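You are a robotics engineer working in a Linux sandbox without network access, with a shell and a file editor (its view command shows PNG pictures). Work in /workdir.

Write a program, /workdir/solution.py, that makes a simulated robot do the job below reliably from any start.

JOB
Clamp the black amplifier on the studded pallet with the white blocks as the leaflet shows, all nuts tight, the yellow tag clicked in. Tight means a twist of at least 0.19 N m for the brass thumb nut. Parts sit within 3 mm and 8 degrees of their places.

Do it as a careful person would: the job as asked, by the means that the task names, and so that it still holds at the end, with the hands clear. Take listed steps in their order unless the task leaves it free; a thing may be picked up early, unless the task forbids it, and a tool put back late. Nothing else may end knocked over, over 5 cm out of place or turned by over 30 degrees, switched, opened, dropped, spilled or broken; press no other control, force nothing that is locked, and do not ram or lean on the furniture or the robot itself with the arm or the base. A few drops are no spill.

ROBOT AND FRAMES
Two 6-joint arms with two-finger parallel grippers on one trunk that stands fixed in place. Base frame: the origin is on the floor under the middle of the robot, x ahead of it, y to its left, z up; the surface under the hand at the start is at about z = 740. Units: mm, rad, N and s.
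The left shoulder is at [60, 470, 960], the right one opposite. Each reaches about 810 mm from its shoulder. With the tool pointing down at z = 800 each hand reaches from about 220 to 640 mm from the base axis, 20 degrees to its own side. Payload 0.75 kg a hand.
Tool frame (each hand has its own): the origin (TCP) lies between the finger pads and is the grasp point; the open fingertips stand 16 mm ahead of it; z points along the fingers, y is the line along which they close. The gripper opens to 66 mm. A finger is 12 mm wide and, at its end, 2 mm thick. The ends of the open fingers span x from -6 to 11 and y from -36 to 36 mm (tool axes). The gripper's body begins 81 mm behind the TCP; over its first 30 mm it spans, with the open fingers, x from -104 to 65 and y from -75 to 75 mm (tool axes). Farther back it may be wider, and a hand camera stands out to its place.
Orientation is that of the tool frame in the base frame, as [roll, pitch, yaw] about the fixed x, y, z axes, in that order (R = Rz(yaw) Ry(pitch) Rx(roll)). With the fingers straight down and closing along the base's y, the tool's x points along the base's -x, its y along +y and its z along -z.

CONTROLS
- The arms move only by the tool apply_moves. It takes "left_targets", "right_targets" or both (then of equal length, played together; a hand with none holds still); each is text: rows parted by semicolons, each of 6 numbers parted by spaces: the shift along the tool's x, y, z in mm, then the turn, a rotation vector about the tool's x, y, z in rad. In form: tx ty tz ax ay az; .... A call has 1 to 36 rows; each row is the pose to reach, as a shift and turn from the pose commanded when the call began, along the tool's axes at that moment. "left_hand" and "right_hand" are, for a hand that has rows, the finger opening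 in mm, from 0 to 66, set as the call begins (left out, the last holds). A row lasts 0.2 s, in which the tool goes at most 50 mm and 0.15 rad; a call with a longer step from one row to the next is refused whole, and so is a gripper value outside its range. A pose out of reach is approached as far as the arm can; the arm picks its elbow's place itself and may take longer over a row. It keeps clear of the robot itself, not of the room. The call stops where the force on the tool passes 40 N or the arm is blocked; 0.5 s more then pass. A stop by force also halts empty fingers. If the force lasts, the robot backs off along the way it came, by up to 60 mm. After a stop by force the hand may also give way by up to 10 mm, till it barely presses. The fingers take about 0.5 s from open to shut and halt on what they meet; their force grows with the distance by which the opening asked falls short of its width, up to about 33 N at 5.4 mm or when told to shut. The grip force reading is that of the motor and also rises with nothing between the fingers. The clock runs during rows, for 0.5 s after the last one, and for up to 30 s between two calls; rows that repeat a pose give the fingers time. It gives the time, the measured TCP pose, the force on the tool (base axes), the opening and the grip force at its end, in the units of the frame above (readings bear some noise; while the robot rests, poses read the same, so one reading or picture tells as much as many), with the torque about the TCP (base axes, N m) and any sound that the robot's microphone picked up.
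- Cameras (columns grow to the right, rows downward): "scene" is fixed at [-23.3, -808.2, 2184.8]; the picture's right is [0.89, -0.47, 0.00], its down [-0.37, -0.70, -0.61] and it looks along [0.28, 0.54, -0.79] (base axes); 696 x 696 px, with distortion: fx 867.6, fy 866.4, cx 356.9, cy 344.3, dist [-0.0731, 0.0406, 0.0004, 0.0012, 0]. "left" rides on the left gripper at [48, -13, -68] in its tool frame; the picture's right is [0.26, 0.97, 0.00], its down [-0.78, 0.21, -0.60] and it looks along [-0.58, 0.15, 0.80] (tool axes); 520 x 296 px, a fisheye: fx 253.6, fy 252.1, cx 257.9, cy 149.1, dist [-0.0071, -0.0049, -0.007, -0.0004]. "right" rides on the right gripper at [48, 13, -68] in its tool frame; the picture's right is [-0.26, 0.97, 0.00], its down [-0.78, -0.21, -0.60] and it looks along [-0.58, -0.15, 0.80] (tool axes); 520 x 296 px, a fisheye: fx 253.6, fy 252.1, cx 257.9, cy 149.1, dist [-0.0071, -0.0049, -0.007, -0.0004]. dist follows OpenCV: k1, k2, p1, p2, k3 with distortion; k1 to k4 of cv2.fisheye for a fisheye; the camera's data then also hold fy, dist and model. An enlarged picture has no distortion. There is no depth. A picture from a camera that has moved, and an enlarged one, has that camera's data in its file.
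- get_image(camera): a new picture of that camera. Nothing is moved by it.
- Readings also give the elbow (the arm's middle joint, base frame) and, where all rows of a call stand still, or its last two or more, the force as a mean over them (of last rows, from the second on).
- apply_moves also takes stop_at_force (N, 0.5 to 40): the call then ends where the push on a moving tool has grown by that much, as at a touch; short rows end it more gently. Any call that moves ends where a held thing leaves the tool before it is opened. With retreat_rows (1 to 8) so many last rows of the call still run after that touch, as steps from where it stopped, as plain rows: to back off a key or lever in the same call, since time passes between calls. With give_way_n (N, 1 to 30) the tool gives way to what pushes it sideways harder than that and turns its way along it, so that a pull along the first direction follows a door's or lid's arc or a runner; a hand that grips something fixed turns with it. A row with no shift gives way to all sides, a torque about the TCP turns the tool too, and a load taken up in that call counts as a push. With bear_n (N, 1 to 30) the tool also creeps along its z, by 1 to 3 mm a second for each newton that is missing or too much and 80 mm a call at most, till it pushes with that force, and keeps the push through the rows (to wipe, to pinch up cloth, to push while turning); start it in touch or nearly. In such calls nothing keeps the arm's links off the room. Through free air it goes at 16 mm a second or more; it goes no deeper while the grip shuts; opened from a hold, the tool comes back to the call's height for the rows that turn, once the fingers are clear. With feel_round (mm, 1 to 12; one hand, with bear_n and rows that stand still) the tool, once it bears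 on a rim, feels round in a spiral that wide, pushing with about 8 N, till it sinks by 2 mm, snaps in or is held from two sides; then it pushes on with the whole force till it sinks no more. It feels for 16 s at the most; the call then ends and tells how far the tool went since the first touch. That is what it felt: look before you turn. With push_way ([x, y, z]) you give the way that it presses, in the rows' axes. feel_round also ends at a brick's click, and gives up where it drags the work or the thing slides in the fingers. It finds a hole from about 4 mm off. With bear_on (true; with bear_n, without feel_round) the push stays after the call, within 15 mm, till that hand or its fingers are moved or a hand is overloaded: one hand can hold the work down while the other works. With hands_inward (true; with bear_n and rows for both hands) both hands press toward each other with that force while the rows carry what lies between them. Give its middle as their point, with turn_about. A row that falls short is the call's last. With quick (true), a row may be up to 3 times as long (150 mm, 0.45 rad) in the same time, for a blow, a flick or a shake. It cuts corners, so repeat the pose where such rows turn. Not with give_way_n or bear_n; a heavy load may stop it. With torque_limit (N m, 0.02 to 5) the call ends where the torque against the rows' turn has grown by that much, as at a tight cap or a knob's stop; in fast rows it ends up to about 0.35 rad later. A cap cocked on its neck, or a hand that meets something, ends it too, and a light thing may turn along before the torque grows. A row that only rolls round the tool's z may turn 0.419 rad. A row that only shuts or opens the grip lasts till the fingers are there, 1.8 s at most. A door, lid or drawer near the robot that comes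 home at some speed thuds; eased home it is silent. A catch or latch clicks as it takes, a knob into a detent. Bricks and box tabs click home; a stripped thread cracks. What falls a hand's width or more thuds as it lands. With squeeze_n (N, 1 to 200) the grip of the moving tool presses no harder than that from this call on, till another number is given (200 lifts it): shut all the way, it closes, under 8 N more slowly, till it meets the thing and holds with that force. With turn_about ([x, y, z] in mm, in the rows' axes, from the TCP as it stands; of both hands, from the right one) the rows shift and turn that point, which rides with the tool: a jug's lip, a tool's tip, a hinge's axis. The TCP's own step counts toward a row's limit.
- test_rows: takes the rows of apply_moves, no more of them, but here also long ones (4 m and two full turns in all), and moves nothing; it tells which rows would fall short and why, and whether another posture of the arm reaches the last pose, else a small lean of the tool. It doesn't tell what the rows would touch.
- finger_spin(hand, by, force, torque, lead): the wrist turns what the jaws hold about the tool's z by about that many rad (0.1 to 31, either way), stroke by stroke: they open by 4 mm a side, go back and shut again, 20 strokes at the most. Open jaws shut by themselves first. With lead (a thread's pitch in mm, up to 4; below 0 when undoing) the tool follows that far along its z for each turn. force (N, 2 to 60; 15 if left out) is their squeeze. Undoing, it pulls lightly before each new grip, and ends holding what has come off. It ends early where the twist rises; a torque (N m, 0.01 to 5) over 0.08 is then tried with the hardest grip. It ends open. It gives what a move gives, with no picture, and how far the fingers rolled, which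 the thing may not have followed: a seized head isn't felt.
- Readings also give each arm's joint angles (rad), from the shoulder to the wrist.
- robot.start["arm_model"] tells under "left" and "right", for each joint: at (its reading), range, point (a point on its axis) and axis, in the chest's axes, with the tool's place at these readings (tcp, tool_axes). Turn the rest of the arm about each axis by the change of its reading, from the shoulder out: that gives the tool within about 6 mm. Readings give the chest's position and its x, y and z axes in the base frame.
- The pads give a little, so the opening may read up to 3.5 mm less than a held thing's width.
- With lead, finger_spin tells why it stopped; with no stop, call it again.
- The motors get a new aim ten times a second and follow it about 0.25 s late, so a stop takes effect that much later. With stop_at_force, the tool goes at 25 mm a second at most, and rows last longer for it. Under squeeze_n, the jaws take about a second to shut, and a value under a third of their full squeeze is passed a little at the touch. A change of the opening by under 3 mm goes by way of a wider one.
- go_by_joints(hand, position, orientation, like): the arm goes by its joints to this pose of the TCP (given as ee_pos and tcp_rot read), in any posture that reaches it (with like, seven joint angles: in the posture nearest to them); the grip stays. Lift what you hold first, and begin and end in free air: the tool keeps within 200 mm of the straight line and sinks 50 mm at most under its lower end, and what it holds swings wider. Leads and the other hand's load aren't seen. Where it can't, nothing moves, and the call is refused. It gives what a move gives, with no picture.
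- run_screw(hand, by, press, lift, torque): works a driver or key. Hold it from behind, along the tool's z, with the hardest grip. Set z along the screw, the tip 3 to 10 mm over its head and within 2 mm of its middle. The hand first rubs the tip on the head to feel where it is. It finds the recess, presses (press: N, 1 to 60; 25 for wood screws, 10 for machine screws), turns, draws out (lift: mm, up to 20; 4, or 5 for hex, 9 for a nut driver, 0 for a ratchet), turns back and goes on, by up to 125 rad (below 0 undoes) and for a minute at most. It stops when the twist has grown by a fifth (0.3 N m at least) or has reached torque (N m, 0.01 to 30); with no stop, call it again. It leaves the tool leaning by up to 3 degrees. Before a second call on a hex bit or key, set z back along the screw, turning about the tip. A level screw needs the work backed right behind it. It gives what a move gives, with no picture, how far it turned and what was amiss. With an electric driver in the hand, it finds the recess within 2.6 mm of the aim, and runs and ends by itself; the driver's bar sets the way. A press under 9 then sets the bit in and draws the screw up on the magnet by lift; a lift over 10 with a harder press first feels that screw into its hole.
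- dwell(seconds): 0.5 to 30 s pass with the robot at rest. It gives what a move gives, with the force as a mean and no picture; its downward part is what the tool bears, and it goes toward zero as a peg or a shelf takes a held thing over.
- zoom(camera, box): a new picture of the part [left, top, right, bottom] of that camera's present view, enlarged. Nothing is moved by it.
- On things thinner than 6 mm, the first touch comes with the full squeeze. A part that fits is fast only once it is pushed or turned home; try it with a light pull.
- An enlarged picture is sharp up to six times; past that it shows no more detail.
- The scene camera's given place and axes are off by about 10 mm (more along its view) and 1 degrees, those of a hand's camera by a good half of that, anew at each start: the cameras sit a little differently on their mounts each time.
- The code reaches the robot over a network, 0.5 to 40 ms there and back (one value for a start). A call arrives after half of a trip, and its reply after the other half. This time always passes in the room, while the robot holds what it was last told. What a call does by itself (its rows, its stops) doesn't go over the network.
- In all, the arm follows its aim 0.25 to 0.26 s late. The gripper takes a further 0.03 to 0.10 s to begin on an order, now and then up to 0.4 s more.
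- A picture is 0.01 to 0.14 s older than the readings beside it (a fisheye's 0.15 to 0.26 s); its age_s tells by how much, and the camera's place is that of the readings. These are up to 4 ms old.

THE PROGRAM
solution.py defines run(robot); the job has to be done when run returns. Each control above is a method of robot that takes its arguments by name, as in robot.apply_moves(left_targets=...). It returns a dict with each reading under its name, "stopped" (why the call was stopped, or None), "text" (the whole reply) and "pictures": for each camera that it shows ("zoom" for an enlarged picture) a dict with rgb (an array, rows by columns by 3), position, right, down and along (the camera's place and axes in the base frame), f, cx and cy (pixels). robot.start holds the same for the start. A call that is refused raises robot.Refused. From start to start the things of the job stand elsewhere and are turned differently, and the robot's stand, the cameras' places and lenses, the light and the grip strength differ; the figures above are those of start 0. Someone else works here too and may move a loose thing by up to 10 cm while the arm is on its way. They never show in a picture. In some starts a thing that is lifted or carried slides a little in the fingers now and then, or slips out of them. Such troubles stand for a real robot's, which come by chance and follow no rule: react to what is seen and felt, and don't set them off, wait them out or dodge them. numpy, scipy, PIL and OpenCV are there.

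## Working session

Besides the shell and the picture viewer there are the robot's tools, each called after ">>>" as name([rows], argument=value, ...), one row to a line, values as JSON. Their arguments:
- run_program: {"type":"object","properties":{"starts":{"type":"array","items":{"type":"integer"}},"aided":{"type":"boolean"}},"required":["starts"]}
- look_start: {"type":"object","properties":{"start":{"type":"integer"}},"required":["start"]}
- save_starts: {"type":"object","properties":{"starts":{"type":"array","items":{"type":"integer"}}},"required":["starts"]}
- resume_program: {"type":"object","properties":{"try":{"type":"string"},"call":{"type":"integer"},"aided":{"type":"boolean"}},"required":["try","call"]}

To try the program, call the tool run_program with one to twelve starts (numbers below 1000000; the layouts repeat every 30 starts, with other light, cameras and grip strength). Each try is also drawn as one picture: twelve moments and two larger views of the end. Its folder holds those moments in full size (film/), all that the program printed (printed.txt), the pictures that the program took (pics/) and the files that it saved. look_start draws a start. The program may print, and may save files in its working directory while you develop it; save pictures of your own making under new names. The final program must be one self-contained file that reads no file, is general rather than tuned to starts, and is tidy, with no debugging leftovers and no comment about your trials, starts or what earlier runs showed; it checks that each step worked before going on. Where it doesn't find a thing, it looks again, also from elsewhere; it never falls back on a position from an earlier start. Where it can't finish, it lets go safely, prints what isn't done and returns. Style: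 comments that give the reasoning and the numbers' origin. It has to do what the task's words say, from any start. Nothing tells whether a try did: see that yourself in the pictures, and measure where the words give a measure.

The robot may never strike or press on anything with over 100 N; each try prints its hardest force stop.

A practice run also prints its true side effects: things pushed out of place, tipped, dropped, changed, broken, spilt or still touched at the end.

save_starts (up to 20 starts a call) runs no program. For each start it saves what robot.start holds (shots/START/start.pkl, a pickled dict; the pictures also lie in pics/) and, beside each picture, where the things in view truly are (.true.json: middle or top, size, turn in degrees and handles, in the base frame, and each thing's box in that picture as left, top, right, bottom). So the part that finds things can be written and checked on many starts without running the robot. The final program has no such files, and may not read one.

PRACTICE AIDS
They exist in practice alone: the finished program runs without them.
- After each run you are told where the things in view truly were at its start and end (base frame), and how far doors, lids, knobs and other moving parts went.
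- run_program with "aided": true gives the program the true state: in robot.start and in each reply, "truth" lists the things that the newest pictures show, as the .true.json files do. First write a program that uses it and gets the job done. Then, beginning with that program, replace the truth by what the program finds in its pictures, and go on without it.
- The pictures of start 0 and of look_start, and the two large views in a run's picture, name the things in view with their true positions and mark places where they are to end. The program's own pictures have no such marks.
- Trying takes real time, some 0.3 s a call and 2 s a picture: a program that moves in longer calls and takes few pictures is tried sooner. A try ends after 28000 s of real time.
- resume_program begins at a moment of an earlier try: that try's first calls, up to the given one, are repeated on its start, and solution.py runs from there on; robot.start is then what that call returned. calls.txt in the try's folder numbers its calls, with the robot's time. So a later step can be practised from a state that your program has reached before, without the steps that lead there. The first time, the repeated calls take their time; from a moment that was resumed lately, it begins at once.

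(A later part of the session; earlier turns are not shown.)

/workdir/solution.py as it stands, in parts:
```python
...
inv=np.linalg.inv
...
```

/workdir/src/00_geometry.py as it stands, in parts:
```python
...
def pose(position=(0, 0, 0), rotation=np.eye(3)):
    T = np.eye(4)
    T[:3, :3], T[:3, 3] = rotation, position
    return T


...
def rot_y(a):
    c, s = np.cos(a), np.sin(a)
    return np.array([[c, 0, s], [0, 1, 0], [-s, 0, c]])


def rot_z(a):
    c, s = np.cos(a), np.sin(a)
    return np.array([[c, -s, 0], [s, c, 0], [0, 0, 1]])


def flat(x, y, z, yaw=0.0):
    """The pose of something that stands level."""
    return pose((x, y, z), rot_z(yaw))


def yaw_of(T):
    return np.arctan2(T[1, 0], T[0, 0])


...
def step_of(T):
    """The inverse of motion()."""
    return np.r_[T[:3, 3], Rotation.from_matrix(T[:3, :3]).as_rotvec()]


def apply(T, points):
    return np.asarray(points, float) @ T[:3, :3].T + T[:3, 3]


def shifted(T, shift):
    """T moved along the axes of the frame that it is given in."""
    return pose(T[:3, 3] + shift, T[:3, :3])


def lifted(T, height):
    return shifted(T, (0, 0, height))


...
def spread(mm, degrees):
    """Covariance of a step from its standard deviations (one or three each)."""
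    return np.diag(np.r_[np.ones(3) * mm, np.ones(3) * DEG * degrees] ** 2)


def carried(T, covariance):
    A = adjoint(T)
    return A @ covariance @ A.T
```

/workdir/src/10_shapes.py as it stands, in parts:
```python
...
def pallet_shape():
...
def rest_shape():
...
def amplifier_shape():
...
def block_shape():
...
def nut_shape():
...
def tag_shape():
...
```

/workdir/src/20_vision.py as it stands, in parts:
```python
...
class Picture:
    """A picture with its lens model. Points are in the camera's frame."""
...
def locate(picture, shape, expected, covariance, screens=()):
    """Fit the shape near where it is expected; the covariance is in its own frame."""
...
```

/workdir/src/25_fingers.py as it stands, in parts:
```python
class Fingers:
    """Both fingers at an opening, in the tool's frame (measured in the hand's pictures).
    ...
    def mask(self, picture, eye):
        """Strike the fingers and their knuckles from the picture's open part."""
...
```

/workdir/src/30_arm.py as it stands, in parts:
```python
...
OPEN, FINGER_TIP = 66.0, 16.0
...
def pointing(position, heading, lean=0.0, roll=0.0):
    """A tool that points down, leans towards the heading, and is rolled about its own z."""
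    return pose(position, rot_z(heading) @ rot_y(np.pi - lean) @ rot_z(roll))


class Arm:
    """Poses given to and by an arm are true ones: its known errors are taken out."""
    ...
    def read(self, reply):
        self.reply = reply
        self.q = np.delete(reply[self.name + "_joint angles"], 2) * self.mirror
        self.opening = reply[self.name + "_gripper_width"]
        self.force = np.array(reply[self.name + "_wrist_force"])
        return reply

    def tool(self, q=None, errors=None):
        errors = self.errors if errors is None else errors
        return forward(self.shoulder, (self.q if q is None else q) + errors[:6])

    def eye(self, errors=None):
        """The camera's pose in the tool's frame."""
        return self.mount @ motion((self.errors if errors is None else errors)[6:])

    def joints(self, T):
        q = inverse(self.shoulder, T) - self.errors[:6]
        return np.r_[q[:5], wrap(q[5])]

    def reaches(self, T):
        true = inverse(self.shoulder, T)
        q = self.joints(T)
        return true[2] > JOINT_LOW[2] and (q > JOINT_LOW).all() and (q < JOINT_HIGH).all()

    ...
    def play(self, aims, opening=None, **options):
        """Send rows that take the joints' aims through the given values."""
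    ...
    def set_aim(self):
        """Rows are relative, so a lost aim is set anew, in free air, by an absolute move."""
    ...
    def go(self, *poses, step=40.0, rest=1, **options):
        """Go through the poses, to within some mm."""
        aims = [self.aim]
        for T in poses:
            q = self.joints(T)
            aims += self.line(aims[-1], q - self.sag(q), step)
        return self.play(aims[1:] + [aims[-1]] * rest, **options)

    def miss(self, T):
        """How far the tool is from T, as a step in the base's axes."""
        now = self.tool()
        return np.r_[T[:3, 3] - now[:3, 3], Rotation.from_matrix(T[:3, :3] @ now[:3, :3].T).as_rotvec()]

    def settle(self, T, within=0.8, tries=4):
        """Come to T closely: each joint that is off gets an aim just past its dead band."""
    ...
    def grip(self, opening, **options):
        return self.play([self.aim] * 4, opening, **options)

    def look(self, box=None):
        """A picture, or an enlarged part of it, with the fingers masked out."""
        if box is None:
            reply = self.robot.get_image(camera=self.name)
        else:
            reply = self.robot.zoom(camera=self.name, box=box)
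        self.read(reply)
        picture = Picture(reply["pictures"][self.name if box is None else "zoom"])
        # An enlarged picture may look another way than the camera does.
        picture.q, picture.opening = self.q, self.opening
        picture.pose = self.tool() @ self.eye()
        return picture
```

View /workdir/dev/a.png

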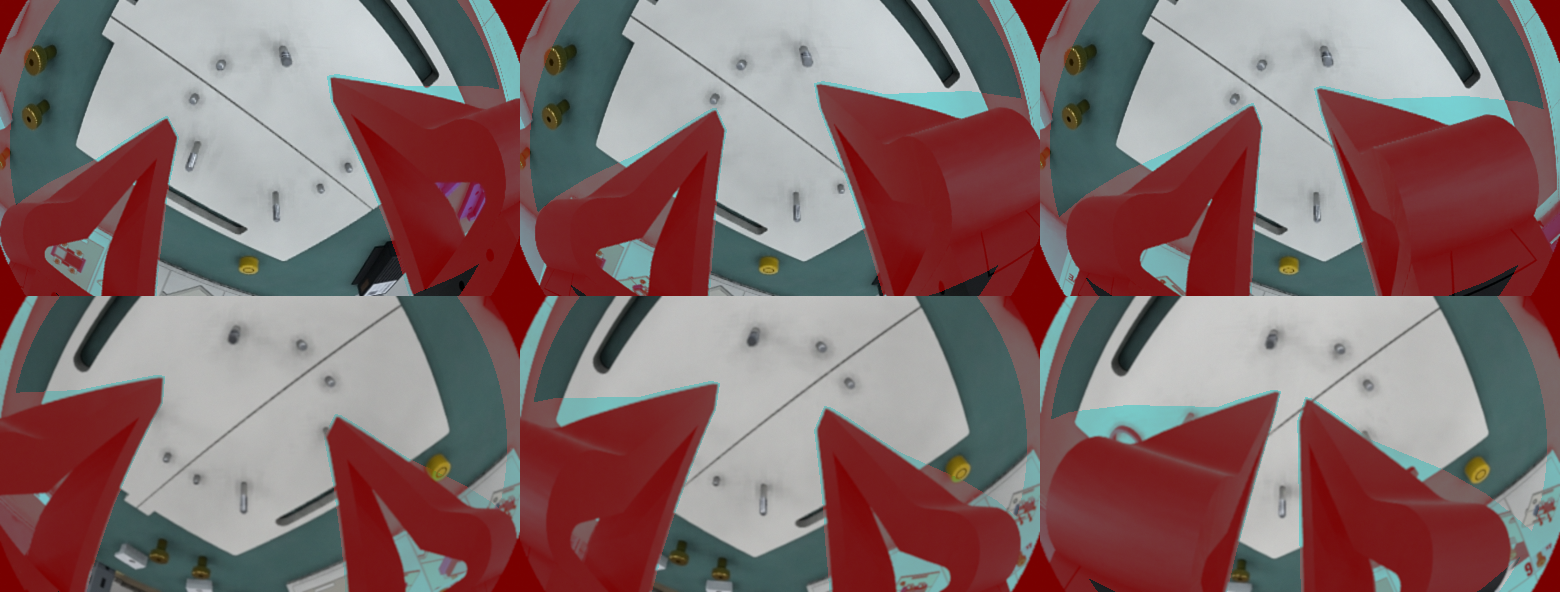

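```bash
cd /workdir && python - <<'E'
s=open('src/30_arm.py').read()
s=s.replace('''        # An enlarged picture may look another way than the camera does.
        picture.q, picture.opening = self.q, self.opening
        picture.pose = self.tool() @ self.eye()
        return picture
''','''        picture.pose = self.tool() @ self.eye()
        if masked:
            Fingers(self.opening).mask(picture, self.eye())
        return picture


''').replace("def look(self, box=None):","def look(self, box=None, masked=True):")
open('src/30_arm.py','w').write(s)
E
cat > src/35_calibration.py <<'E'
# ---------------------------------------------------------------------------
# Calibration. The hands truly lie up to 6 degrees from where they are read.
# Joint offsets and a misplaced camera explain that, and views of the pallet
# and of the fingers tell both.
# ---------------------------------------------------------------------------

TABLE = 740.0
PALLET, CLOSE_UP = pallet_shape(), [130, 10, 410, 290]


def solve(residuals, x, rounds=4):
    """Gauss-Newton; gives the solution and its covariance."""
    for _ in range(rounds):
        r = residuals(x)
        J = np.array([residuals(x + step) - r for step in 1e-5 * np.eye(len(x))]).T / 1e-5
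        covariance = inv(J.T @ J)
        x = x - covariance @ J.T @ r
    return x, covariance


def whitener(covariance):
    return inv(np.linalg.cholesky(covariance))


class Calibration:
    """The unknowns are both arms' errors and the pallet's x, y, z and yaw."""

    def __init__(self, arms, pallet):
        self.arms, self.views = arms, []
        self.x = self.first = np.r_[np.zeros(24), pallet[:3, 3], yaw_of(pallet)]
        arm = np.r_[np.full(6, 2 * DEG), np.full(3, 3.0), np.full(3, 0.7 * DEG)]
        self.deviation = np.r_[arm, arm, 25, 25, 1.5, 4 * DEG]
        self.covariance = np.diag(self.deviation ** 2)

    def predict(self, x, arm, q):
        """The pallet (or, without joints, the tool) in the frame of the arm's camera."""
        errors = x[:24].reshape(2, 12)[self.arms.index(arm)]
        if q is None:
            return inv(arm.eye(errors))
        return inv(arm.tool(q, errors) @ arm.eye(errors)) @ flat(*x[24:])

    def residuals(self, x):
        parts = [W @ step_of(back @ self.predict(x, arm, q)) for arm, q, back, W in self.views]
        # A view that fits far worse than it should counts less and less.
        return np.concatenate([(x - self.first) / self.deviation]
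                              + [r / (1 + r @ r / 40) ** 0.25 for r in parts])

    def add(self, arm, q, fit, slack):
        self.views.append((arm, q, inv(fit.T), whitener(fit.covariance + carried(inv(fit.T), slack))))
        self.x, self.covariance = solve(self.residuals, self.x)
        for arm, errors in zip(self.arms, self.x[:24].reshape(2, 12)):
            arm.errors = errors

    def doubt(self, arm):
        """Covariance of the pallet's pose as the arm's camera will see it."""
        back = inv(self.predict(self.x, arm, arm.q))
        J = np.array([step_of(back @ self.predict(self.x + step, arm, arm.q))
                      for step in 1e-5 * np.eye(len(self.x))]).T / 1e-5
        return J @ self.covariance @ J.T

    def view_pallet(self, arm):
        picture = arm.look()
        fit = locate(picture, PALLET, self.predict(self.x, arm, arm.q), 2 * self.doubt(arm) + spread(1.5, 0.4))
        good = fit.share > 0.6 and fit.matched > 60
        if good:
            self.add(arm, arm.q, fit, spread(0.4, 0.1))
        log("calview", arm.name, fit.matched, fit.visible)
        return good

    def view_fingers(self, arm):
        picture = arm.look(CLOSE_UP, masked=False)
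        fit = locate(picture, Fingers(arm.opening), inv(arm.mount), carried(arm.mount, spread(3, 1)))
        if fit.share > 0.7:
            self.add(arm, None, fit, spread(0.2, 0.1))
        log("calfinger", arm.name, fit.matched, fit.visible)
        return fit.share > 0.7

    def tour(self, arm):
        """Views from above the pallet in which each joint takes different angles."""
        for along, height, turn, lean, roll in ((-150, 220, 0, 0, 0), (-60, 110, 0, 0, 0), (-30, 100, 0, 0, 1.3),
                                                (0, 100, 0, 0, 2.5), (0, 100, 0.9, 0.4, 0), (20, 100, 0, 0.5, 0),
                                                (0, 100, -0.9, 0.4, 0), (0, 100, 0, 0, -2.5), (-30, 100, 0, 0, -1.3),
                                                (-170, 100, 0, 0, 0)):
            pallet = flat(*self.x[24:])
            heading = arm.heading(pallet[:3, 3])
            for radius in np.arange(arm.radius(pallet[:3, 3]) + along, 200, -10):
                place = arm.shoulder + radius * rot_z(heading)[:, 0]
                T = pointing((*place[:2], TABLE + PLATE + height), heading + turn, lean, roll)
                if arm.reaches(shifted(T, 15 * rot_z(heading)[:, 0])):
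                    arm.go(T, rest=2)
                    if along == -60:
                        self.view_fingers(arm)
                    self.view_pallet(arm)
                    break


E
cat > dev/debug.py <<'E'
import pickle as _pickle
LOG=[]
def log(*a): LOG.append(a)
def dump(): _pickle.dump(LOG,open('log.pkl','wb'))
def truth_pose(t):
    T=flat(t['centre'][0],t['centre'][1],t['foot_top_z'][0],t['yaw']*DEG)
    return T@flat(-7,0,12) if 'pallet' in t['name'] else T
def brief(r,arm):
    n=arm.name
    head=[l for l in r['text'].split('\n') if not l.startswith(('left_','right_','chest','clock','left j','right j'))]
    return f"t={r['clock']} p={arm.tool()[:3,3].round(1)} F={r[n+'_wrist_force']} M={r[n+'_ft_torque']} w={r[n+'_gripper_width']} g={r[n+'_grasp_force']} {' | '.join(head)}"
E
cat > dev/build.sh <<'E'
#!/bin/bash
cd /workdir; cat src/*.py dev/debug.py "$@" > solution.py; python -c "import ast;ast.parse(open('/workdir/solution.py').read())"
E
chmod +x dev/build.sh
cat > dev/e1.py <<'E'
def park(arm): arm.go(pointing(arm.shoulder+[230,0,-20],0),opening=OPEN)
def setup(robot):
    arms=[Arm(robot,'left'),Arm(robot,'right')]
    tr=robot.start['truth']
    pal=[truth_pose(t) for t in tr if 'pallet' in t['name']][0]
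    for a in arms: a.set_aim(); park(a)
    cal=Calibration(arms,pal@flat(5,-5,0,.02))
    for a in arms: cal.tour(a); park(a)
    print([l[2:] for l in LOG]); print('pallet',cal.x[24:].round(3),pal[:3,3],yaw_of(pal),'chi',(cal.residuals(cal.x)**2).sum(),len(cal.views))
    for a in arms: print(a.errors.round(5).tolist())
    return arms,cal
def run(robot):
    arms,cal=setup(robot); P=flat(*cal.x[24:]); L,R=arms
    # press on the pallet to learn the stiffness
    A=R; p=apply(P,(70,70,16)); T=pointing(p,A.heading(p))
    A.go(lifted(T,50),opening=0); A.go(lifted(T,5)); A.settle(lifted(T,5)); print('plate',T[:3,3])
    for d in (3,0,-3,-6,-9,-12,-15,-20):
        print(d,brief(A.go(lifted(T,d),rest=3),A))
    A.go(lifted(T,60))
    # pinch a stud and pull
    p=apply(P,(*STUDS[1],32)); T=pointing(p,A.heading(p))
    A.go(lifted(T,40),opening=25); A.go(lifted(T,20)); A.settle(lifted(T,20)); A.look(); A.go(T); A.settle(T); print(brief(A.grip(0),A)); A.look()
    for d in (5,10,15,20,30,40,60,80):
        r=A.go(shifted(T,(-d,0,0)),rest=3,step=5); print(d,brief(r,A))
        if r['stopped']: break
    A.look(); A.grip(25); A.go(lifted(A.tool(),60)); A.look()
    dump()
E
dev/build.sh dev/e1.py
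```

```text
(no output)
```

>>> run_program(starts=[2], aided=true)

```text
start 2: the program crashed; ended at 15 s after 6 calls; force stops 0; side effects: none; picture: runs/010_start2/film.png
truly, at the start (base frame, mm): studded pallet middle [397.0, -7.0, 762.0], turned -90.0 degrees; blue rest middle [292.0, 278.0, 749.0], turned 146.0 degrees; blue rest middle [317.0, 181.0, 749.0], turned 101.0 degrees; black amplifier middle [466.0, 308.0, 754.0], turned 42.0 degrees; white clamp block middle [453.0, -276.0, 749.0], turned 169.0 degrees; white clamp block middle [346.0, -223.0, 749.0], turned 97.0 degrees; white clamp block middle [583.0, -273.0, 749.0], turned -134.0 degrees; white clamp block middle [292.0, -251.0, 749.0], turned -12.0 degrees; brass thumb nut middle [403.0, -338.0, 754.0], turned 143.0 degrees; brass thumb nut middle [525.0, -195.0, 754.0], turned -129.0 degrees; brass thumb nut middle [661.0, -261.0, 754.0], turned -133.0 degrees; brass thumb nut middle [464.0, -204.0, 754.0], turned 133.0 degrees; yellow code tag middle [578.0, 117.0, 748.0], turned 179.0 degrees
truly, at the end (base frame, mm): studded pallet middle [397.0, -7.0, 762.0], turned -90.0 degrees; blue rest middle [292.0, 278.0, 749.0], turned 146.0 degrees; blue rest middle [317.0, 181.0, 749.0], turned 101.0 degrees; black amplifier middle [466.0, 308.0, 754.0], turned 42.0 degrees; white clamp block middle [453.0, -276.0, 749.0], turned 169.0 degrees; white clamp block middle [346.0, -223.0, 749.0], turned 97.0 degrees; white clamp block middle [583.0, -273.0, 749.0], turned -134.0 degrees; white clamp block middle [292.0, -251.0, 749.0], turned -12.0 degrees; brass thumb nut middle [403.0, -338.0, 754.0], turned 143.0 degrees; brass thumb nut middle [525.0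, -195.0, 754.0], turned -129.0 degrees; brass thumb nut middle [661.0, -261.0, 754.0], turned -133.0 degrees; brass thumb nut middle [464.0, -204.0, 754.0], turned 133.0 degrees; yellow code tag middle [578.0, 117.0, 748.0], turned 179.0 degrees; box of nitrile gloves middle [621.0, -570.0, 1064.0], turned -90.0 degrees; fuse tray middle [581.0, -790.0, 1058.0], turned -90.0 degrees
Traceback (most recent call last):
  File "solution.py", line 825, in run
    arms,cal=setup(robot); P=flat(*cal.x[24:]); L,R=arms
             ~~~~~^^^^^^^
  File "solution.py", line 820, in setup
    for a in arms: cal.tour(a); park(a)
                   ~~~~~~~~^^^
  File "solution.py", line 798, in tour
    self.view_pallet(arm)
    ~~~~~~~~~~~~~~~~^^^^^
  File "solution.py", line 767, in view_pallet
    picture = arm.look()
  File "solution.py", line 698, in look
    self.read(reply)
    ~~~~~~~~~^^^^^^^
  File "solution.py", line 581, in read
    self.q = np.delete(reply[self.name + "_joint angles"], 2) * self.mirror
                       ~~~~~^^^^^^^^^^^^^^^^^^^^^^^^^^^^^
KeyError: 'left_joint angles'
```

```bash
cd /workdir && python - <<'E'
s=open('src/30_arm.py').read()
s=s.replace('''        self.read(reply)
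        picture = Picture(reply["pictures"][self.name if box is None else "zoom"])
''','''        picture = Picture(reply["pictures"][self.name if box is None else "zoom"])
        log("look", self.name, self.q, self.errors, self.opening, reply["pictures"][self.name if box is None else "zoom"])
''')
open('src/30_arm.py','w').write(s)
s=open('dev/e1.py').read()
s=s.replace("print([l[2:] for l in LOG])","print([l[2:] for l in LOG if l[0].startswith('cal')])")
open('dev/e1.py','w').write(s)
E
dev/build.sh dev/e1.py
```

```text
(no output)
```

>>> run_program(starts=[2], aided=true)

```text
start 2: the program ran to its end; ended at 168 s after 88 calls; force stops 0; side effects: none; picture: runs/011_start2/film.png
truly, at the start (base frame, mm): studded pallet middle [397.0, -7.0, 762.0], turned -90.0 degrees; blue rest middle [292.0, 278.0, 749.0], turned 146.0 degrees; blue rest middle [317.0, 181.0, 749.0], turned 101.0 degrees; black amplifier middle [466.0, 308.0, 754.0], turned 42.0 degrees; white clamp block middle [453.0, -276.0, 749.0], turned 169.0 degrees; white clamp block middle [346.0, -223.0, 749.0], turned 97.0 degrees; white clamp block middle [583.0, -273.0, 749.0], turned -134.0 degrees; white clamp block middle [292.0, -251.0, 749.0], turned -12.0 degrees; brass thumb nut middle [403.0, -338.0, 754.0], turned 143.0 degrees; brass thumb nut middle [525.0, -195.0, 754.0], turned -129.0 degrees; brass thumb nut middle [661.0, -261.0, 754.0], turned -133.0 degrees; brass thumb nut middle [464.0, -204.0, 754.0], turned 133.0 degrees; yellow code tag middle [578.0, 117.0, 748.0], turned 179.0 degrees
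truly, at the end (base frame, mm): studded pallet middle [337.0, -16.0, 762.0], turned -95.0 degrees; blue rest middle [292.0, 278.0, 749.0], turned 146.0 degrees; blue rest middle [317.0, 181.0, 749.0], turned 101.0 degrees; black amplifier middle [466.0, 308.0, 754.0], turned 42.0 degrees; white clamp block middle [453.0, -276.0, 749.0], turned 169.0 degrees; white clamp block middle [346.0, -223.0, 749.0], turned 97.0 degrees; white clamp block middle [583.0, -273.0, 749.0], turned -134.0 degrees; white clamp block middle [292.0, -251.0, 749.0], turned -12.0 degrees; brass thumb nut middle [403.0, -338.0, 754.0], turned 143.0 degrees; brass thumb nut middle [525.0, -195.0, 754.0], turned -129.0 degrees; brass thumb nut middle [661.0, -261.0, 754.0], turned -133.0 degrees; brass thumb nut middle [464.0, -204.0, 754.0], turned 133.0 degrees; yellow code tag middle [578.0, 117.0, 748.0], turned 179.0 degrees
[(324, 408), (74, 75), (397, 411), (352, 383), (322, 328), (253, 253), (263, 265), (295, 316), (306, 309), (245, 249), (393, 408), (432, 460), (81, 81), (376, 382), (295, 297), (321, 329), (249, 253), (238, 240), (247, 247), (313, 314), (336, 342), (401, 407)]
pallet [ 3.96383e+02 -3.64000e-01  7.51789e+02 -1.57300e+00] [397.   0. 752.] -1.5707963267948966 chi 57.63494444221916 22
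[-0.00747, 0.00252, 0.00187, 0.01774, -0.00904, 0.00112, 3.26248, 0.84094, 2.56807, -0.00017, 0.00597, 0.01068]
[0.00971, 0.00445, -0.00709, -0.02351, 0.00569, -0.0047, 2.77136, 2.92825, -2.23949, -0.00092, 0.00523, 0.00402]
plate [466.23152473 -70.51579918 767.78939304]
3 t=129.0 p=[465.9 -70.2 771.6] F=[-0.6, 0.3, 0.4] M=[-0.02, 0.04, -0.01] w=0.0 g=25.0 
0 t=130.3 p=[466.9 -69.2 771.6] F=[-0.9, -1.1, 1.2] M=[-0.03, 0.03, -0.04] w=0.0 g=24.5 
-3 t=131.7 p=[467.5 -68.6 771. ] F=[1.8, 2.3, 1.4] M=[-0.01, 0.09, -0.03] w=0.0 g=24.8 
-6 t=133.0 p=[467.5 -68.6 768.2] F=[-1.4, -0.5, 1.0] M=[-0.02, 0.05, -0.03] w=0.0 g=24.5 
-9 t=134.3 p=[467.5 -68.6 768.2] F=[-5.4, -5.0, 5.5] M=[-0.03, 0.01, -0.03] w=0.0 g=24.8 
-12 t=135.6 p=[467.2 -68.9 767. ] F=[-6.3, -6.3, 8.2] M=[-0.04, 0.05, -0.02] w=0.0 g=25.0 
-15 t=137.0 p=[467.4 -69.  767. ] F=[-7.2, -7.1, 9.8] M=[-0.13, 0.14, -0.05] w=0.0 g=24.8 
-20 t=138.3 p=[468.1 -68.3 767.6] F=[-9.2, -9.5, 15.4] M=[-0.21, 0.23, -0.01] w=0.0 g=25.1 
t=150.6 p=[348.  -42.  784.2] F=[-0.3, -1.1, 3.1] M=[0.09, -0.05, -0.03] w=5.5 g=32.9 
5 t=152.2 p=[347.6 -42.2 783.9] F=[6.0, 6.8, 0.0] M=[-0.08, 0.09, 0.02] w=5.5 g=33.2 
10 t=153.7 p=[347.2 -43.4 783.8] F=[7.4, 7.7, -0.3] M=[0.08, 0.04, 0.05] w=5.5 g=33.3 
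15 t=155.2 p=[344.1 -45.  784. ] F=[7.8, 6.3, -1.5] M=[0.03, 0.05, 0.0] w=5.5 g=32.8 
20 t=156.8 p=[341.3 -46.7 783.4] F=[7.7, 6.2, -0.7] M=[0.03, 0.07, 0.01] w=5.5 g=33.0 
30 t=158.5 p=[334.2 -48.1 783.3] F=[7.4, 5.6, -0.7] M=[0.03, 0.09, 0.01] w=5.5 g=33.1 
40 t=160.2 p=[324.2 -48.6 783.7] F=[8.2, 4.3, 0.1] M=[-0.03, 0.1, 0.02] w=5.5 g=32.7 
60 t=162.4 p=[305.3 -48.7 783.6] F=[8.4, 4.0, 0.2] M=[0.04, -0.03, 0.1] w=5.5 g=33.4 
80 t=164.5 p=[284.7 -48.  783.6] F=[6.4, 3.6, -1.1] M=[0.06, -0.03, 0.04] w=5.5 g=33.2
```

```bash
cd /workdir
cat > dev/e_common.py <<'E'
def park(arm): arm.go(pointing(arm.shoulder+[230,0,-20],0),opening=OPEN)
SH=dict(rest=rest_shape(),amplifier=amplifier_shape(),block=block_shape(),nut=nut_shape(),tag=tag_shape())
def setup(robot):
    arms=[Arm(robot,'left'),Arm(robot,'right')]
    tr=robot.start['truth']
    pal=[truth_pose(t) for t in tr if 'pallet' in t['name']][0]
    for a in arms: a.set_aim(); park(a)
    cal=Calibration(arms,pal@flat(5,-5,0,.02))
    for a in arms: cal.tour(a); park(a)
    print('pallet',cal.x[24:].round(3).tolist(),'chi',(cal.residuals(cal.x)**2).sum(),len(cal.views))
    for a in arms: print(a.errors.round(5).tolist())
    return arms,flat(*cal.x[24:])
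def fit_world(pic,shape,T,cov,screens=(),name=''):
    back=inv(pic.pose); scr=[(s,back@t) for s,t in screens]
    f=locate(pic,shape,back@T,cov,scr); log('fit',name,f.T,f.matched,f.visible,scr)
    print('  fit',name,f.matched,f.visible,(step_of(inv(T)@pic.pose@f.T)/[1,1,1,DEG,DEG,DEG]).round(1))
    return pic.pose@f.T
# closing axis yaw, pad point (x,y), tip z, opening
GR=dict(rest=(0,(0,0),2.0,48),amplifier=(np.pi/2,(0,0),7,66),block=(0,(0,-6),4,58),nut=(None,(0,0),20.5,40),tag=(None,(0,0),7.5,42))
def grasp_pose(kind,flip,yaw=0):
    a,(x,y),z,w=GR[kind]; a=yaw if a is None else a
    return pose((x,y,z),rot_z(a+np.pi/2+flip*np.pi)@rot_y(np.pi))@pose((-3,0,-16))
def pick(A,kind,T,goal):
    opts=[grasp_pose(kind,f,A.heading(T[:3,3])+np.pi/2-yaw_of(T)) for f in (0,1)]
    if kind in('nut','tag'): G=min(opts,key=lambda G:abs(A.joints(T@G)[5]))
    else: G=min(opts,key=lambda G:max(abs(A.joints(T@G)[5]),abs(A.joints(goal@G)[5])))
    A.go(lifted(T@G,110),lifted(T@G,50),opening=GR[kind][3],rest=2)
    T=fit_world(A.look(),SH[kind],T,spread((3,3,1.5),(.4,.4,4)),name=kind)
    T=flat(*T[:3,3],yaw_of(T))
    A.go(lifted(T@G,22),step=20); A.settle(lifted(T@G,22),1.2,2); A.go(lifted(T@G,1),step=10); A.settle(T@G); print('  at',A.miss(T@G).round(3))
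    print('  grip',brief(A.grip(0),A)); H=inv(A.tool())@T
    A.go(lifted(T@G,70),step=25,rest=2)
    return H
def hover(A,kind,H,P,local,h,placed):
    if kind in('nut','tag'):
        local=local@flat(0,0,0,A.heading((P@local)[:3,3])-yaw_of(P@local@inv(H)@pose(rotation=rot_y(np.pi))))
    A.go(lifted(P@local@inv(H),75),lifted(P@local@inv(H),h+12),rest=2)
    pic=A.look(); S=fit_world(pic,SH[kind],A.tool()@H,spread(1.5,2),name=kind+' held'); H=inv(A.tool())@S
    Ps=fit_world(pic,PALLET,P,spread(2,.5),[(SH[kind],S)]+[(s,P@t) for s,t in placed],'pallet')
    z=A.look(CLOSE_UP); S2=fit_world(z,SH[kind],S,spread(1.5,2),name=kind+' held zoom'); H=inv(A.tool())@S2
    return H,Ps,Ps@local@inv(H)
E
cat > dev/e2.py <<'E'
def run(robot):
  try:
    (L,R),P=setup(robot); tr=robot.start['truth']; placed=[]
    def things(k): return [truth_pose(t) for t in tr if k in t['name']]
    jobs=[(L,'rest',things('rest')[0],flat(68,0,0,0),8),(L,'rest',things('rest')[1],flat(-68,0,0,np.pi),8),(L,'amplifier',things('amplifier')[0],flat(0,0,9,0),10)]
    for b,(x,y) in zip(things('block'),STUDS): jobs.append((R,'block',b,flat(x,y,0,np.pi*(y>0))@flat(0,-BLOCK_HOLE,0),32))
    for A,kind,T,local,h in jobs:
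        if kind=='block' and len(placed)==3: park(L)
        print(kind); H=pick(A,kind,T,P@local)
        H,Ps,goal=hover(A,kind,H,P,local,h,placed)
        A.settle(lifted(goal,h+3),.6); print('  above',A.miss(lifted(goal,h+3)).round(3))
        print('  down',brief(A.go(lifted(goal,h-12),step=4,rest=2),A),A.miss(goal).round(3))
        if A.miss(goal)[2]<-h+3:
            r=A.play([A.aim]*3,bear_n=8,feel_round=4); print('  feel',brief(r,A),A.miss(goal).round(3))
        print('  home',brief(A.go(lifted(goal,-10),step=5,rest=2),A),A.miss(goal).round(3))
        A.grip(GR[kind][3]); A.go(lifted(goal,55),step=20,rest=2); A.set_aim(); placed.append((SH[kind],local))
        pic=A.look(); P=fit_world(pic,PALLET,P,spread(2,.5),[(s,P@t) for s,t in placed],'pallet'); fit_world(pic,SH[kind],P@local,spread(1.5,1.5),[(s,P@t) for s,t in placed[:-1]],name=kind+' placed'); P=flat(*P[:3,3],yaw_of(P))
    print(P[:3,3],yaw_of(P))
  finally: dump()
E
dev/build.sh dev/e_common.py dev/e2.py
```

```text
(no output)
```

>>> run_program(starts=[2], aided=true)

```text
start 2: the program crashed; ended at 394 s after 212 calls; force stops 7, the hardest at 58 N; side effects: none; picture: runs/012_start2/film.png
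truly, at the start (base frame, mm): studded pallet middle [397.0, -7.0, 762.0], turned -90.0 degrees; blue rest middle [292.0, 278.0, 749.0], turned 146.0 degrees; blue rest middle [317.0, 181.0, 749.0], turned 101.0 degrees; black amplifier middle [466.0, 308.0, 754.0], turned 42.0 degrees; white clamp block middle [453.0, -276.0, 749.0], turned 169.0 degrees; white clamp block middle [346.0, -223.0, 749.0], turned 97.0 degrees; white clamp block middle [583.0, -273.0, 749.0], turned -134.0 degrees; white clamp block middle [292.0, -251.0, 749.0], turned -12.0 degrees; brass thumb nut middle [403.0, -338.0, 754.0], turned 143.0 degrees; brass thumb nut middle [525.0, -195.0, 754.0], turned -129.0 degrees; brass thumb nut middle [661.0, -261.0, 754.0], turned -133.0 degrees; brass thumb nut middle [464.0, -204.0, 754.0], turned 133.0 degrees; yellow code tag middle [578.0, 117.0, 748.0], turned 179.0 degrees
truly, at the end (base frame, mm): studded pallet middle [385.0, -4.0, 762.0], turned -92.0 degrees; blue rest middle [380.0, -43.0, 761.0], turned -90.0 degrees; blue rest middle [387.0, 71.0, 761.0], turned 88.0 degrees; black amplifier middle [394.0, 282.0, 754.0], turned 49.0 degrees; white clamp block middle [453.0, -276.0, 749.0], turned 169.0 degrees; white clamp block middle [340.0, -38.0, 767.0], turned -91.0 degrees; white clamp block middle [409.0, 16.0, 761.0], turned 94.0 degrees; white clamp block middle [343.0, 46.0, 761.0], turned -92.0 degrees; brass thumb nut middle [403.0, -338.0, 754.0], turned 143.0 degrees; brass thumb nut middle [525.0, -195.0, 754.0], turned -129.0 degrees; brass thumb nut middle [661.0, -261.0, 754.0], turned -133.0 degrees; brass thumb nut middle [464.0, -204.0, 754.0], turned 133.0 degrees; yellow code tag middle [578.0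, 117.0, 748.0], turned 179.0 degrees; leaflet middle [772.0, 47.0, 873.0], turned -89.0 degrees
290e+01 -2.2814e+01 -4.0000e-03  3.0000e-03 -8.0000e-03]
  home t=346.6 p=[419.9  17.4 791.1] F=[-0.5, -1.3, 2.4] M=[-0.05, 0.0, 0.03] w=41.3 g=32.8 right hand out of reach, approached as far as the arm can: row 4 (row 4: joint 2 at its end (1 is at the shoulder); short by 6.0 mm and 0.0 rad) | stops so far: 7, the hardest at 58 N [ 1.8822e+01  2.5154e+01 -1.8031e+01 -2.0000e-02  1.5000e-02 -7.0000e-03]
  fit pallet 171 171 [ 0.5 -0.8 -1.4  0.1 -0.1  0. ]
  fit block placed 24 44 [ 1.1  3.4 -1.7 -0.7 -0.1 -0.2]
block
  fit block 204 210 [ 0.6 -0.4  1.1  0.1  0.  -0.1]
  at [ 1.159  1.005  0.151  0.003 -0.003 -0.003]
  grip t=367.2 p=[ 291.3 -254.7  761.2] F=[-1.5, -2.2, 1.1] M=[0.0, -0.04, 0.11] w=41.3 g=33.4 stops so far: 7, the hardest at 58 N
  fit block held 99 142 [-0.7  0.7 -0.1 -0.7  0.1  0.1]
  fit pallet 223 230 [ 0.   0.5  0.1  0.1  0.1 -0. ]
  fit block held zoom 128 145 [-0.1  0.3  0.1  1.1 -0.  -0. ]
  above [ 2.190e+00  2.248e+00 -7.951e+00  2.000e-03 -1.000e-03 -5.000e-03]
  down t=382.4 p=[336.9  44.3 809.2] F=[2.9, 5.5, -0.4] M=[-0.03, 0.0, 0.0] w=41.3 g=33.5 stops so far: 7, the hardest at 58 N [ 1.4320e+00  8.6800e-01 -3.6743e+01 -1.1000e-02  6.0000e-03 -4.0000e-03]
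  feel t=387.9 p=[338.2  45.8 773.4] F=[4.0, 5.4, 4.6] M=[-0.27, 0.08, -0.07] w=41.3 g=33.1 the right tool went since the first touch: [0.1, -0.4, -31.4] | stops so far: 7, the hardest at 58 N | stopped in row 3 (right hand): it sank and bears again, or is held from two sides; the commanded pose is now the measured one [ 0.154 -0.652 -0.925 -0.016  0.015 -0.002]
  home t=389.5 p=[337.7  45.7 771.6] F=[-6.0, -11.7, 8.2] M=[-0.15, -0.03, -0.05] w=41.3 g=32.7 stops so far: 7, the hardest at 58 N [ 0.649 -0.554  0.898 -0.005  0.006 -0.002]
  fit pallet 230 241 [-0.4  0.   0.5  0.1  0.1 -0. ]
  fit block placed 185 210 [-0.3  0.1  0.3  0.7  0.3  0. ]
[384.76053175   2.4368369  752.69037652] -1.601261087089896
Traceback (most recent call last):
  File "solution.py", line 872, in run
    finally: dump()
             ~~~~^^
  File "solution.py", line 805, in dump
    def dump(): _pickle.dump(LOG,open('log.pkl','wb'))
                ~~~~~~~~~~~~^^^^^^^^^^^^^^^^^^^^^^^^^^
_pickle.PicklingError: Can't pickle <class '<run_path>.Shape'>: import of module '<run_path>' failed
```

```bash
cd /workdir && head -72 runs/012_start2/printed.txt | cut -c1-420; cat runs/012_start2/calls.txt | sed -n '66,100p' | tr '\n' ';'
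```

```text
pallet [396.581, -0.704, 752.12, -1.575] chi 57.37859657177122 22
[-0.00744, 0.00397, -0.00134, 0.01831, -0.00668, 0.00211, 3.29626, 1.02326, 2.69044, -0.00052, 0.00624, 0.01075]
[0.00957, 0.00317, -0.00724, -0.02402, 0.00696, -0.00329, 2.81538, 2.77354, -2.18787, -0.00104, 0.00533, 0.00427]
rest
  fit rest 141 187 [-2.1  0.9  0.5 -0.1  0.1 -0.5]
  at [-1.980e-01  3.900e-02  1.177e+00  2.000e-03  0.000e+00  1.000e-03]
  grip t=132.6 p=[291.8 274.6 757.3] F=[0.0, 1.1, 1.2] M=[-0.13, -0.03, -0.02] w=30.9 g=33.1 
  fit rest held 151 214 [ 0.2 -0.4 -2.1 -3.8 -0.4 -0.5]
  fit pallet 215 216 [-0.  -0.9 -0.4  0.   0.3  0.2]
  fit rest held zoom 154 213 [-0.2 -0.2  0.5 -0.4 -0.2  0.3]
  above [ 2.7436e+01 -4.6761e+01 -1.4770e+00  1.8000e-02  4.0000e-03  1.2000e-02]
  down t=151.7 p=[379.8 -45.3 777.4] F=[-8.6, 13.1, 7.4] M=[0.12, -0.16, 0.09] w=30.9 g=32.9 left hand out of reach, approached as far as the arm can: row 11 (row 11: joint 2 at its end (1 is at the shoulder); short by 4.0 mm and 0.0 rad) [ 1.7073e+01 -2.3919e+01 -7.4480e+00  4.0000e-03  3.0000e-03  2.0000e-03]
  feel t=159.8 p=[378.2 -41.7 769. ] F=[2.4, -4.5, 0.5] M=[0.08, -0.03, -0.01] w=31.0 g=33.2 left hand out of reach, approached as far as the arm can: row 3 (row 3: joint 2 at its end (1 is at the shoulder); short by 0.0 mm and 0.0 rad) | the left tool went since the first touch: [-2.3, 2.6, -8.3] | stopped in row 3 (left hand): it sank and bears again, or is held from two sides; the commanded pose is now the measure
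  home t=161.3 p=[380.  -44.7 768.2] F=[-8.4, 13.2, 4.8] M=[-0.02, -0.25, -0.03] w=31.0 g=33.0 left hand out of reach, approached as far as the arm can: row 5 (row 5: joint 2 at its end (1 is at the shoulder); short by 4.0 mm and 0.017 rad) [ 1.6853e+01 -2.4608e+01  1.7720e+00  3.0000e-03  6.0000e-03  2.0000e-03]
  fit pallet 254 269 [ -2.8 -12.7  -0.7  -0.1   0.3  -1.4]
  fit rest placed 45 136 [2.  1.2 0.8 0.4 0.5 0.8]
rest
  fit rest 192 200 [-1.3 -0.7 -0.5  0.1  0.1  0.1]
  at [-0.159 -0.661  0.193 -0.002 -0.001 -0.001]
  grip t=179.0 p=[320.5 181.7 757.3] F=[-0.8, 1.6, 2.2] M=[-0.15, 0.0, -0.02] w=30.9 g=33.1 
  fit rest held 153 189 [ 1.7  0.6 -1.1  0.2 -0.5  0.8]
  fit pallet 89 97 [ 1.   0.4  0.5 -0.1  0.1 -0.1]
  fit rest held zoom 140 190 [ 0.1  0.2  0.5 -0.  -0.4 -0. ]
  above [ 0.538 -0.875  0.403 -0.004 -0.001  0.002]
  down t=189.9 p=[391.7  68.4 773.1] F=[-2.0, 1.8, 1.9] M=[0.12, 0.08, 0.02] w=30.9 g=32.9  [-1.780e+00  2.750e-01 -2.829e+00  3.000e-03  4.000e-03 -1.000e-03]
  home t=191.3 p=[391.3  68.5 769.5] F=[-4.0, 4.9, 8.6] M=[0.24, 0.21, 0.04] w=30.9 g=32.7  [-1.313  0.245  0.805  0.003  0.002 -0.002]
  fit pallet 143 155 [ 1.1  1.1  0.6 -0.   0.  -0.1]
  fit rest placed 183 201 [ 0.4 -0.9 -2.4  0.3 -0.  -0.1]
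amplifier
  fit amplifier 23 228 [-3.2  3.7  0.  -0.  -0.1  7.4]
  at [-3.2600e-01  1.2300e-01 -1.9752e+01 -2.0000e-03  5.0000e-03  3.0000e-03]
  grip t=206.2 p=[463.9 310.9 782.8] F=[0.5, -0.1, 1.0] M=[-0.05, 0.06, -0.01] w=0.0 g=25.6 stops so far: 1, the hardest at 58 N
  fit amplifier held 5 80 [ 0.  -2.5  0.4  0.7 -0.3 -1.1]
  fit pallet 143 144 [-0.9  0.1  0.1 -0.1 -0.1 -0.1]
  fit amplifier held zoom 9 79 [-0.1 -0.5  0.4  0.6  0.4 -0.8]
  above [-1.812e+00 -3.370e-01  1.635e+00 -1.000e-03  6.000e-03 -1.000e-03]
  down t=221.2 p=[390.7  -3.8 807.1] F=[-0.9, 1.0, 0.6] M=[-0.01, -0.06, -0.07] w=0.0 g=25.8 stops so far: 1, the hardest at 58 N [-2.194e+00  2.134e+00 -4.106e+00  1.000e-02  1.300e-02  2.000e-03]
  home t=222.5 p=[390.9  -4.  800.2] F=[0.2, 0.1, 2.0] M=[0.05, 0.03, -0.08] w=0.0 g=25.8 stops so far: 1, the hardest at 58 N [-2.389e+00  2.389e+00  2.816e+00  9.000e-03  1.300e-02  2.000e-03]
  fit pallet 229 247 [-1.1 -0.1 -0.1 -0.1  0.  -0. ]
  fit amplifier placed 38 237 [ 2.5 -1.3  0.7  0.6  0.6  1.9]
block
  fit block 0 2 [ 0. -0.  0.  0. -0.  0.]
  at [ 1.27565e+02  1.57387e+02 -1.56733e+02 -9.00000e-03  2.20000e-02
  1.04100e+00]
  grip t=239.5 p=[ 327.2 -424.5  917.3] F=[-4.3, -0.5, 1.8] M=[0.13, -0.8, 0.0] w=0.1 g=25.5 stops so far: 6, the hardest at 58 N
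  fit block held 0 0 [ 0.  0.  0.  0. -0. -0.]
  fit pallet 194 197 [ 0.3 -1.3  0.3  0.1 -0.1  0.2]
  fit block held zoom 0 0 [ 0. -0.  0.  0. -0. -0.]
  above [-0.858  0.893 -3.277 -0.01   0.006  0.004]
  down t=257.7 p=[260.6  60.6 953.1] F=[1.6, 4.5, 1.1] M=[-0.06, -0.02, -0.05] w=0.1 g=0.1 stops so far: 7, the hardest at 58 N [-1.5430e+00 -1.9540e+00 -2.3849e+01 -1.1000e-02  5.0000e-03  3.0000e-03]
  home t=260.0 p=[260.2  59.6 912.7] F=[2.6, 6.3, -0.5] M=[0.02, -0.02, 0.0] w=0.1 g=0.2 stops so far: 7, the hardest at 58 N [-1.2200e+00 -9.5200e-01  1.6496e+01  6.0000e-03 -1.0000e-03  1.0000e-03]
  fit pallet 259 295 [-0.8 -0.7  0.5  0.1 -0.   0.1]
  fit block placed 0 0 [ 0. -0. -0. -0.  0.  0.]
block
  fit block 162 191 [-0.8 -0.1  1.   0.   0.  -0.1]
  at [ 0.414  0.251  0.54   0.004 -0.001 -0.002]
  grip t=280.8 p=[ 354.7 -221.8  761.2] F=[1.6, 1.2, -0.8] M=[0.02, -0.04, -0.06] w=41.4 g=32.8 stops so far: 7, the hardest at 58 N
  fit block held 110 149 [ 1.2 -0.6  0.2  0.9 -0.  -0.5]
  fit pallet 139 140 [ 1.2  0.5  0.1  0.1 -0.1  0. ]
  fit block held zoom 106 149 [ 0.2 -0.   0.3  0.  -0.3  0.2]
  above [-5.410e-01 -1.272e+00  4.410e-01 -6.000e-03  3.000e-03 -1.000e-03]
  down t=295.9 p=[333.8 -34.7 804. ] F=[-0.1, -1.3, 7.1] M=[-0.14, 0.02, 0.0] w=41.4 g=32.6 stops so far: 7, the hardest at 58 N [-1.9860e+00 -3.8070e+00 -3.1721e+01 -2.3000e-02  1.3000e-02 -2.0000e-03]
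  feel t=309.1 p=[331.2 -39.4 778.6] F=[0.3, -0.4, 5.8] M=[-0.16, -0.1, -0.02] w=41.4 g=33.1 the right tool went since the first touch: [-2.9, -4.5, -25.4] | stops so far: 7, the hardest at 58 N | stopped in row 3 (right hand): it sank and bears again, or is held from two sides; the commanded pose is now the measured one [ 6.120e-01  8.360e-01 -6.356e+00 -3.300e-02  2.100e-02  4.000e-03]
  home t=310.8 p=[332.5 -38.4 777.1] F=[-8.7, -13.2, 18.9] M=[-0.2, -0.17, -0.07] w=41.5 g=32.8 stops so far: 7, the hardest at 58 N [-7.39e-01 -1.58e-01 -4.83e+00 -2.00e-03  5.00e-03  1.00e-03]
  fit pallet 145 146 [ 0.3  1.4  1.2  0.2 -0.  -0.1]
  fit block placed 120 143 [-0.3 -1.5  2.6 -0.2 -0.1 -0.7]
block
  fit block 152 190 [-0.3 -0.1  1.5 -0.   0.  -0. ]
  at [ 0.052  0.599 -0.95   0.     0.002  0.002]
  grip t=327.3 p=[ 577.1 -266.7  762.2] F=[1.3, 0.4, 4.0] M=[-0.06, 0.14, -0.05] w=41.3 g=33.3 stops so far: 7, the hardest at 58 N
  fit block held 123 151 [-0.1  0.1 -0.9  0.2  0.2  0.1]
  fit pallet 118 118 [ 0.1 -0.5 -1.8 -0.1 -0.2 -0.1]
66 146.1 s apply_moves;67 147.4 s apply_moves;68 149.0 s apply_moves;69 151.7 s apply_moves;70 159.8 s apply_moves;71 161.3 s apply_moves;72 163.7 s apply_moves;73 165.4 s apply_moves;74 166.4 s go_by_joints;75 166.4 s get_image;76 171.6 s apply_moves;77 171.6 s get_image;78 172.9 s apply_moves;79 174.1 s apply_moves;80 175.2 s apply_moves;81 176.3 s apply_moves;82 177.5 s apply_moves;83 179.0 s apply_moves;84 180.5 s apply_moves;85 183.3 s apply_moves;86 183.3 s get_image;87 183.5 s zoom;88 184.8 s apply_moves;89 185.9 s apply_moves;90 187.1 s apply_moves;91 188.2 s apply_moves;92 189.9 s apply_moves;93 191.3 s apply_moves;94 193.6 s apply_moves;95 195.4 s apply_moves;96 195.4 s get_image;97 198.6 s apply_moves;98 198.6 s get_image;99 200.1 s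 apply_moves;100 201.2 s apply_moves;
```

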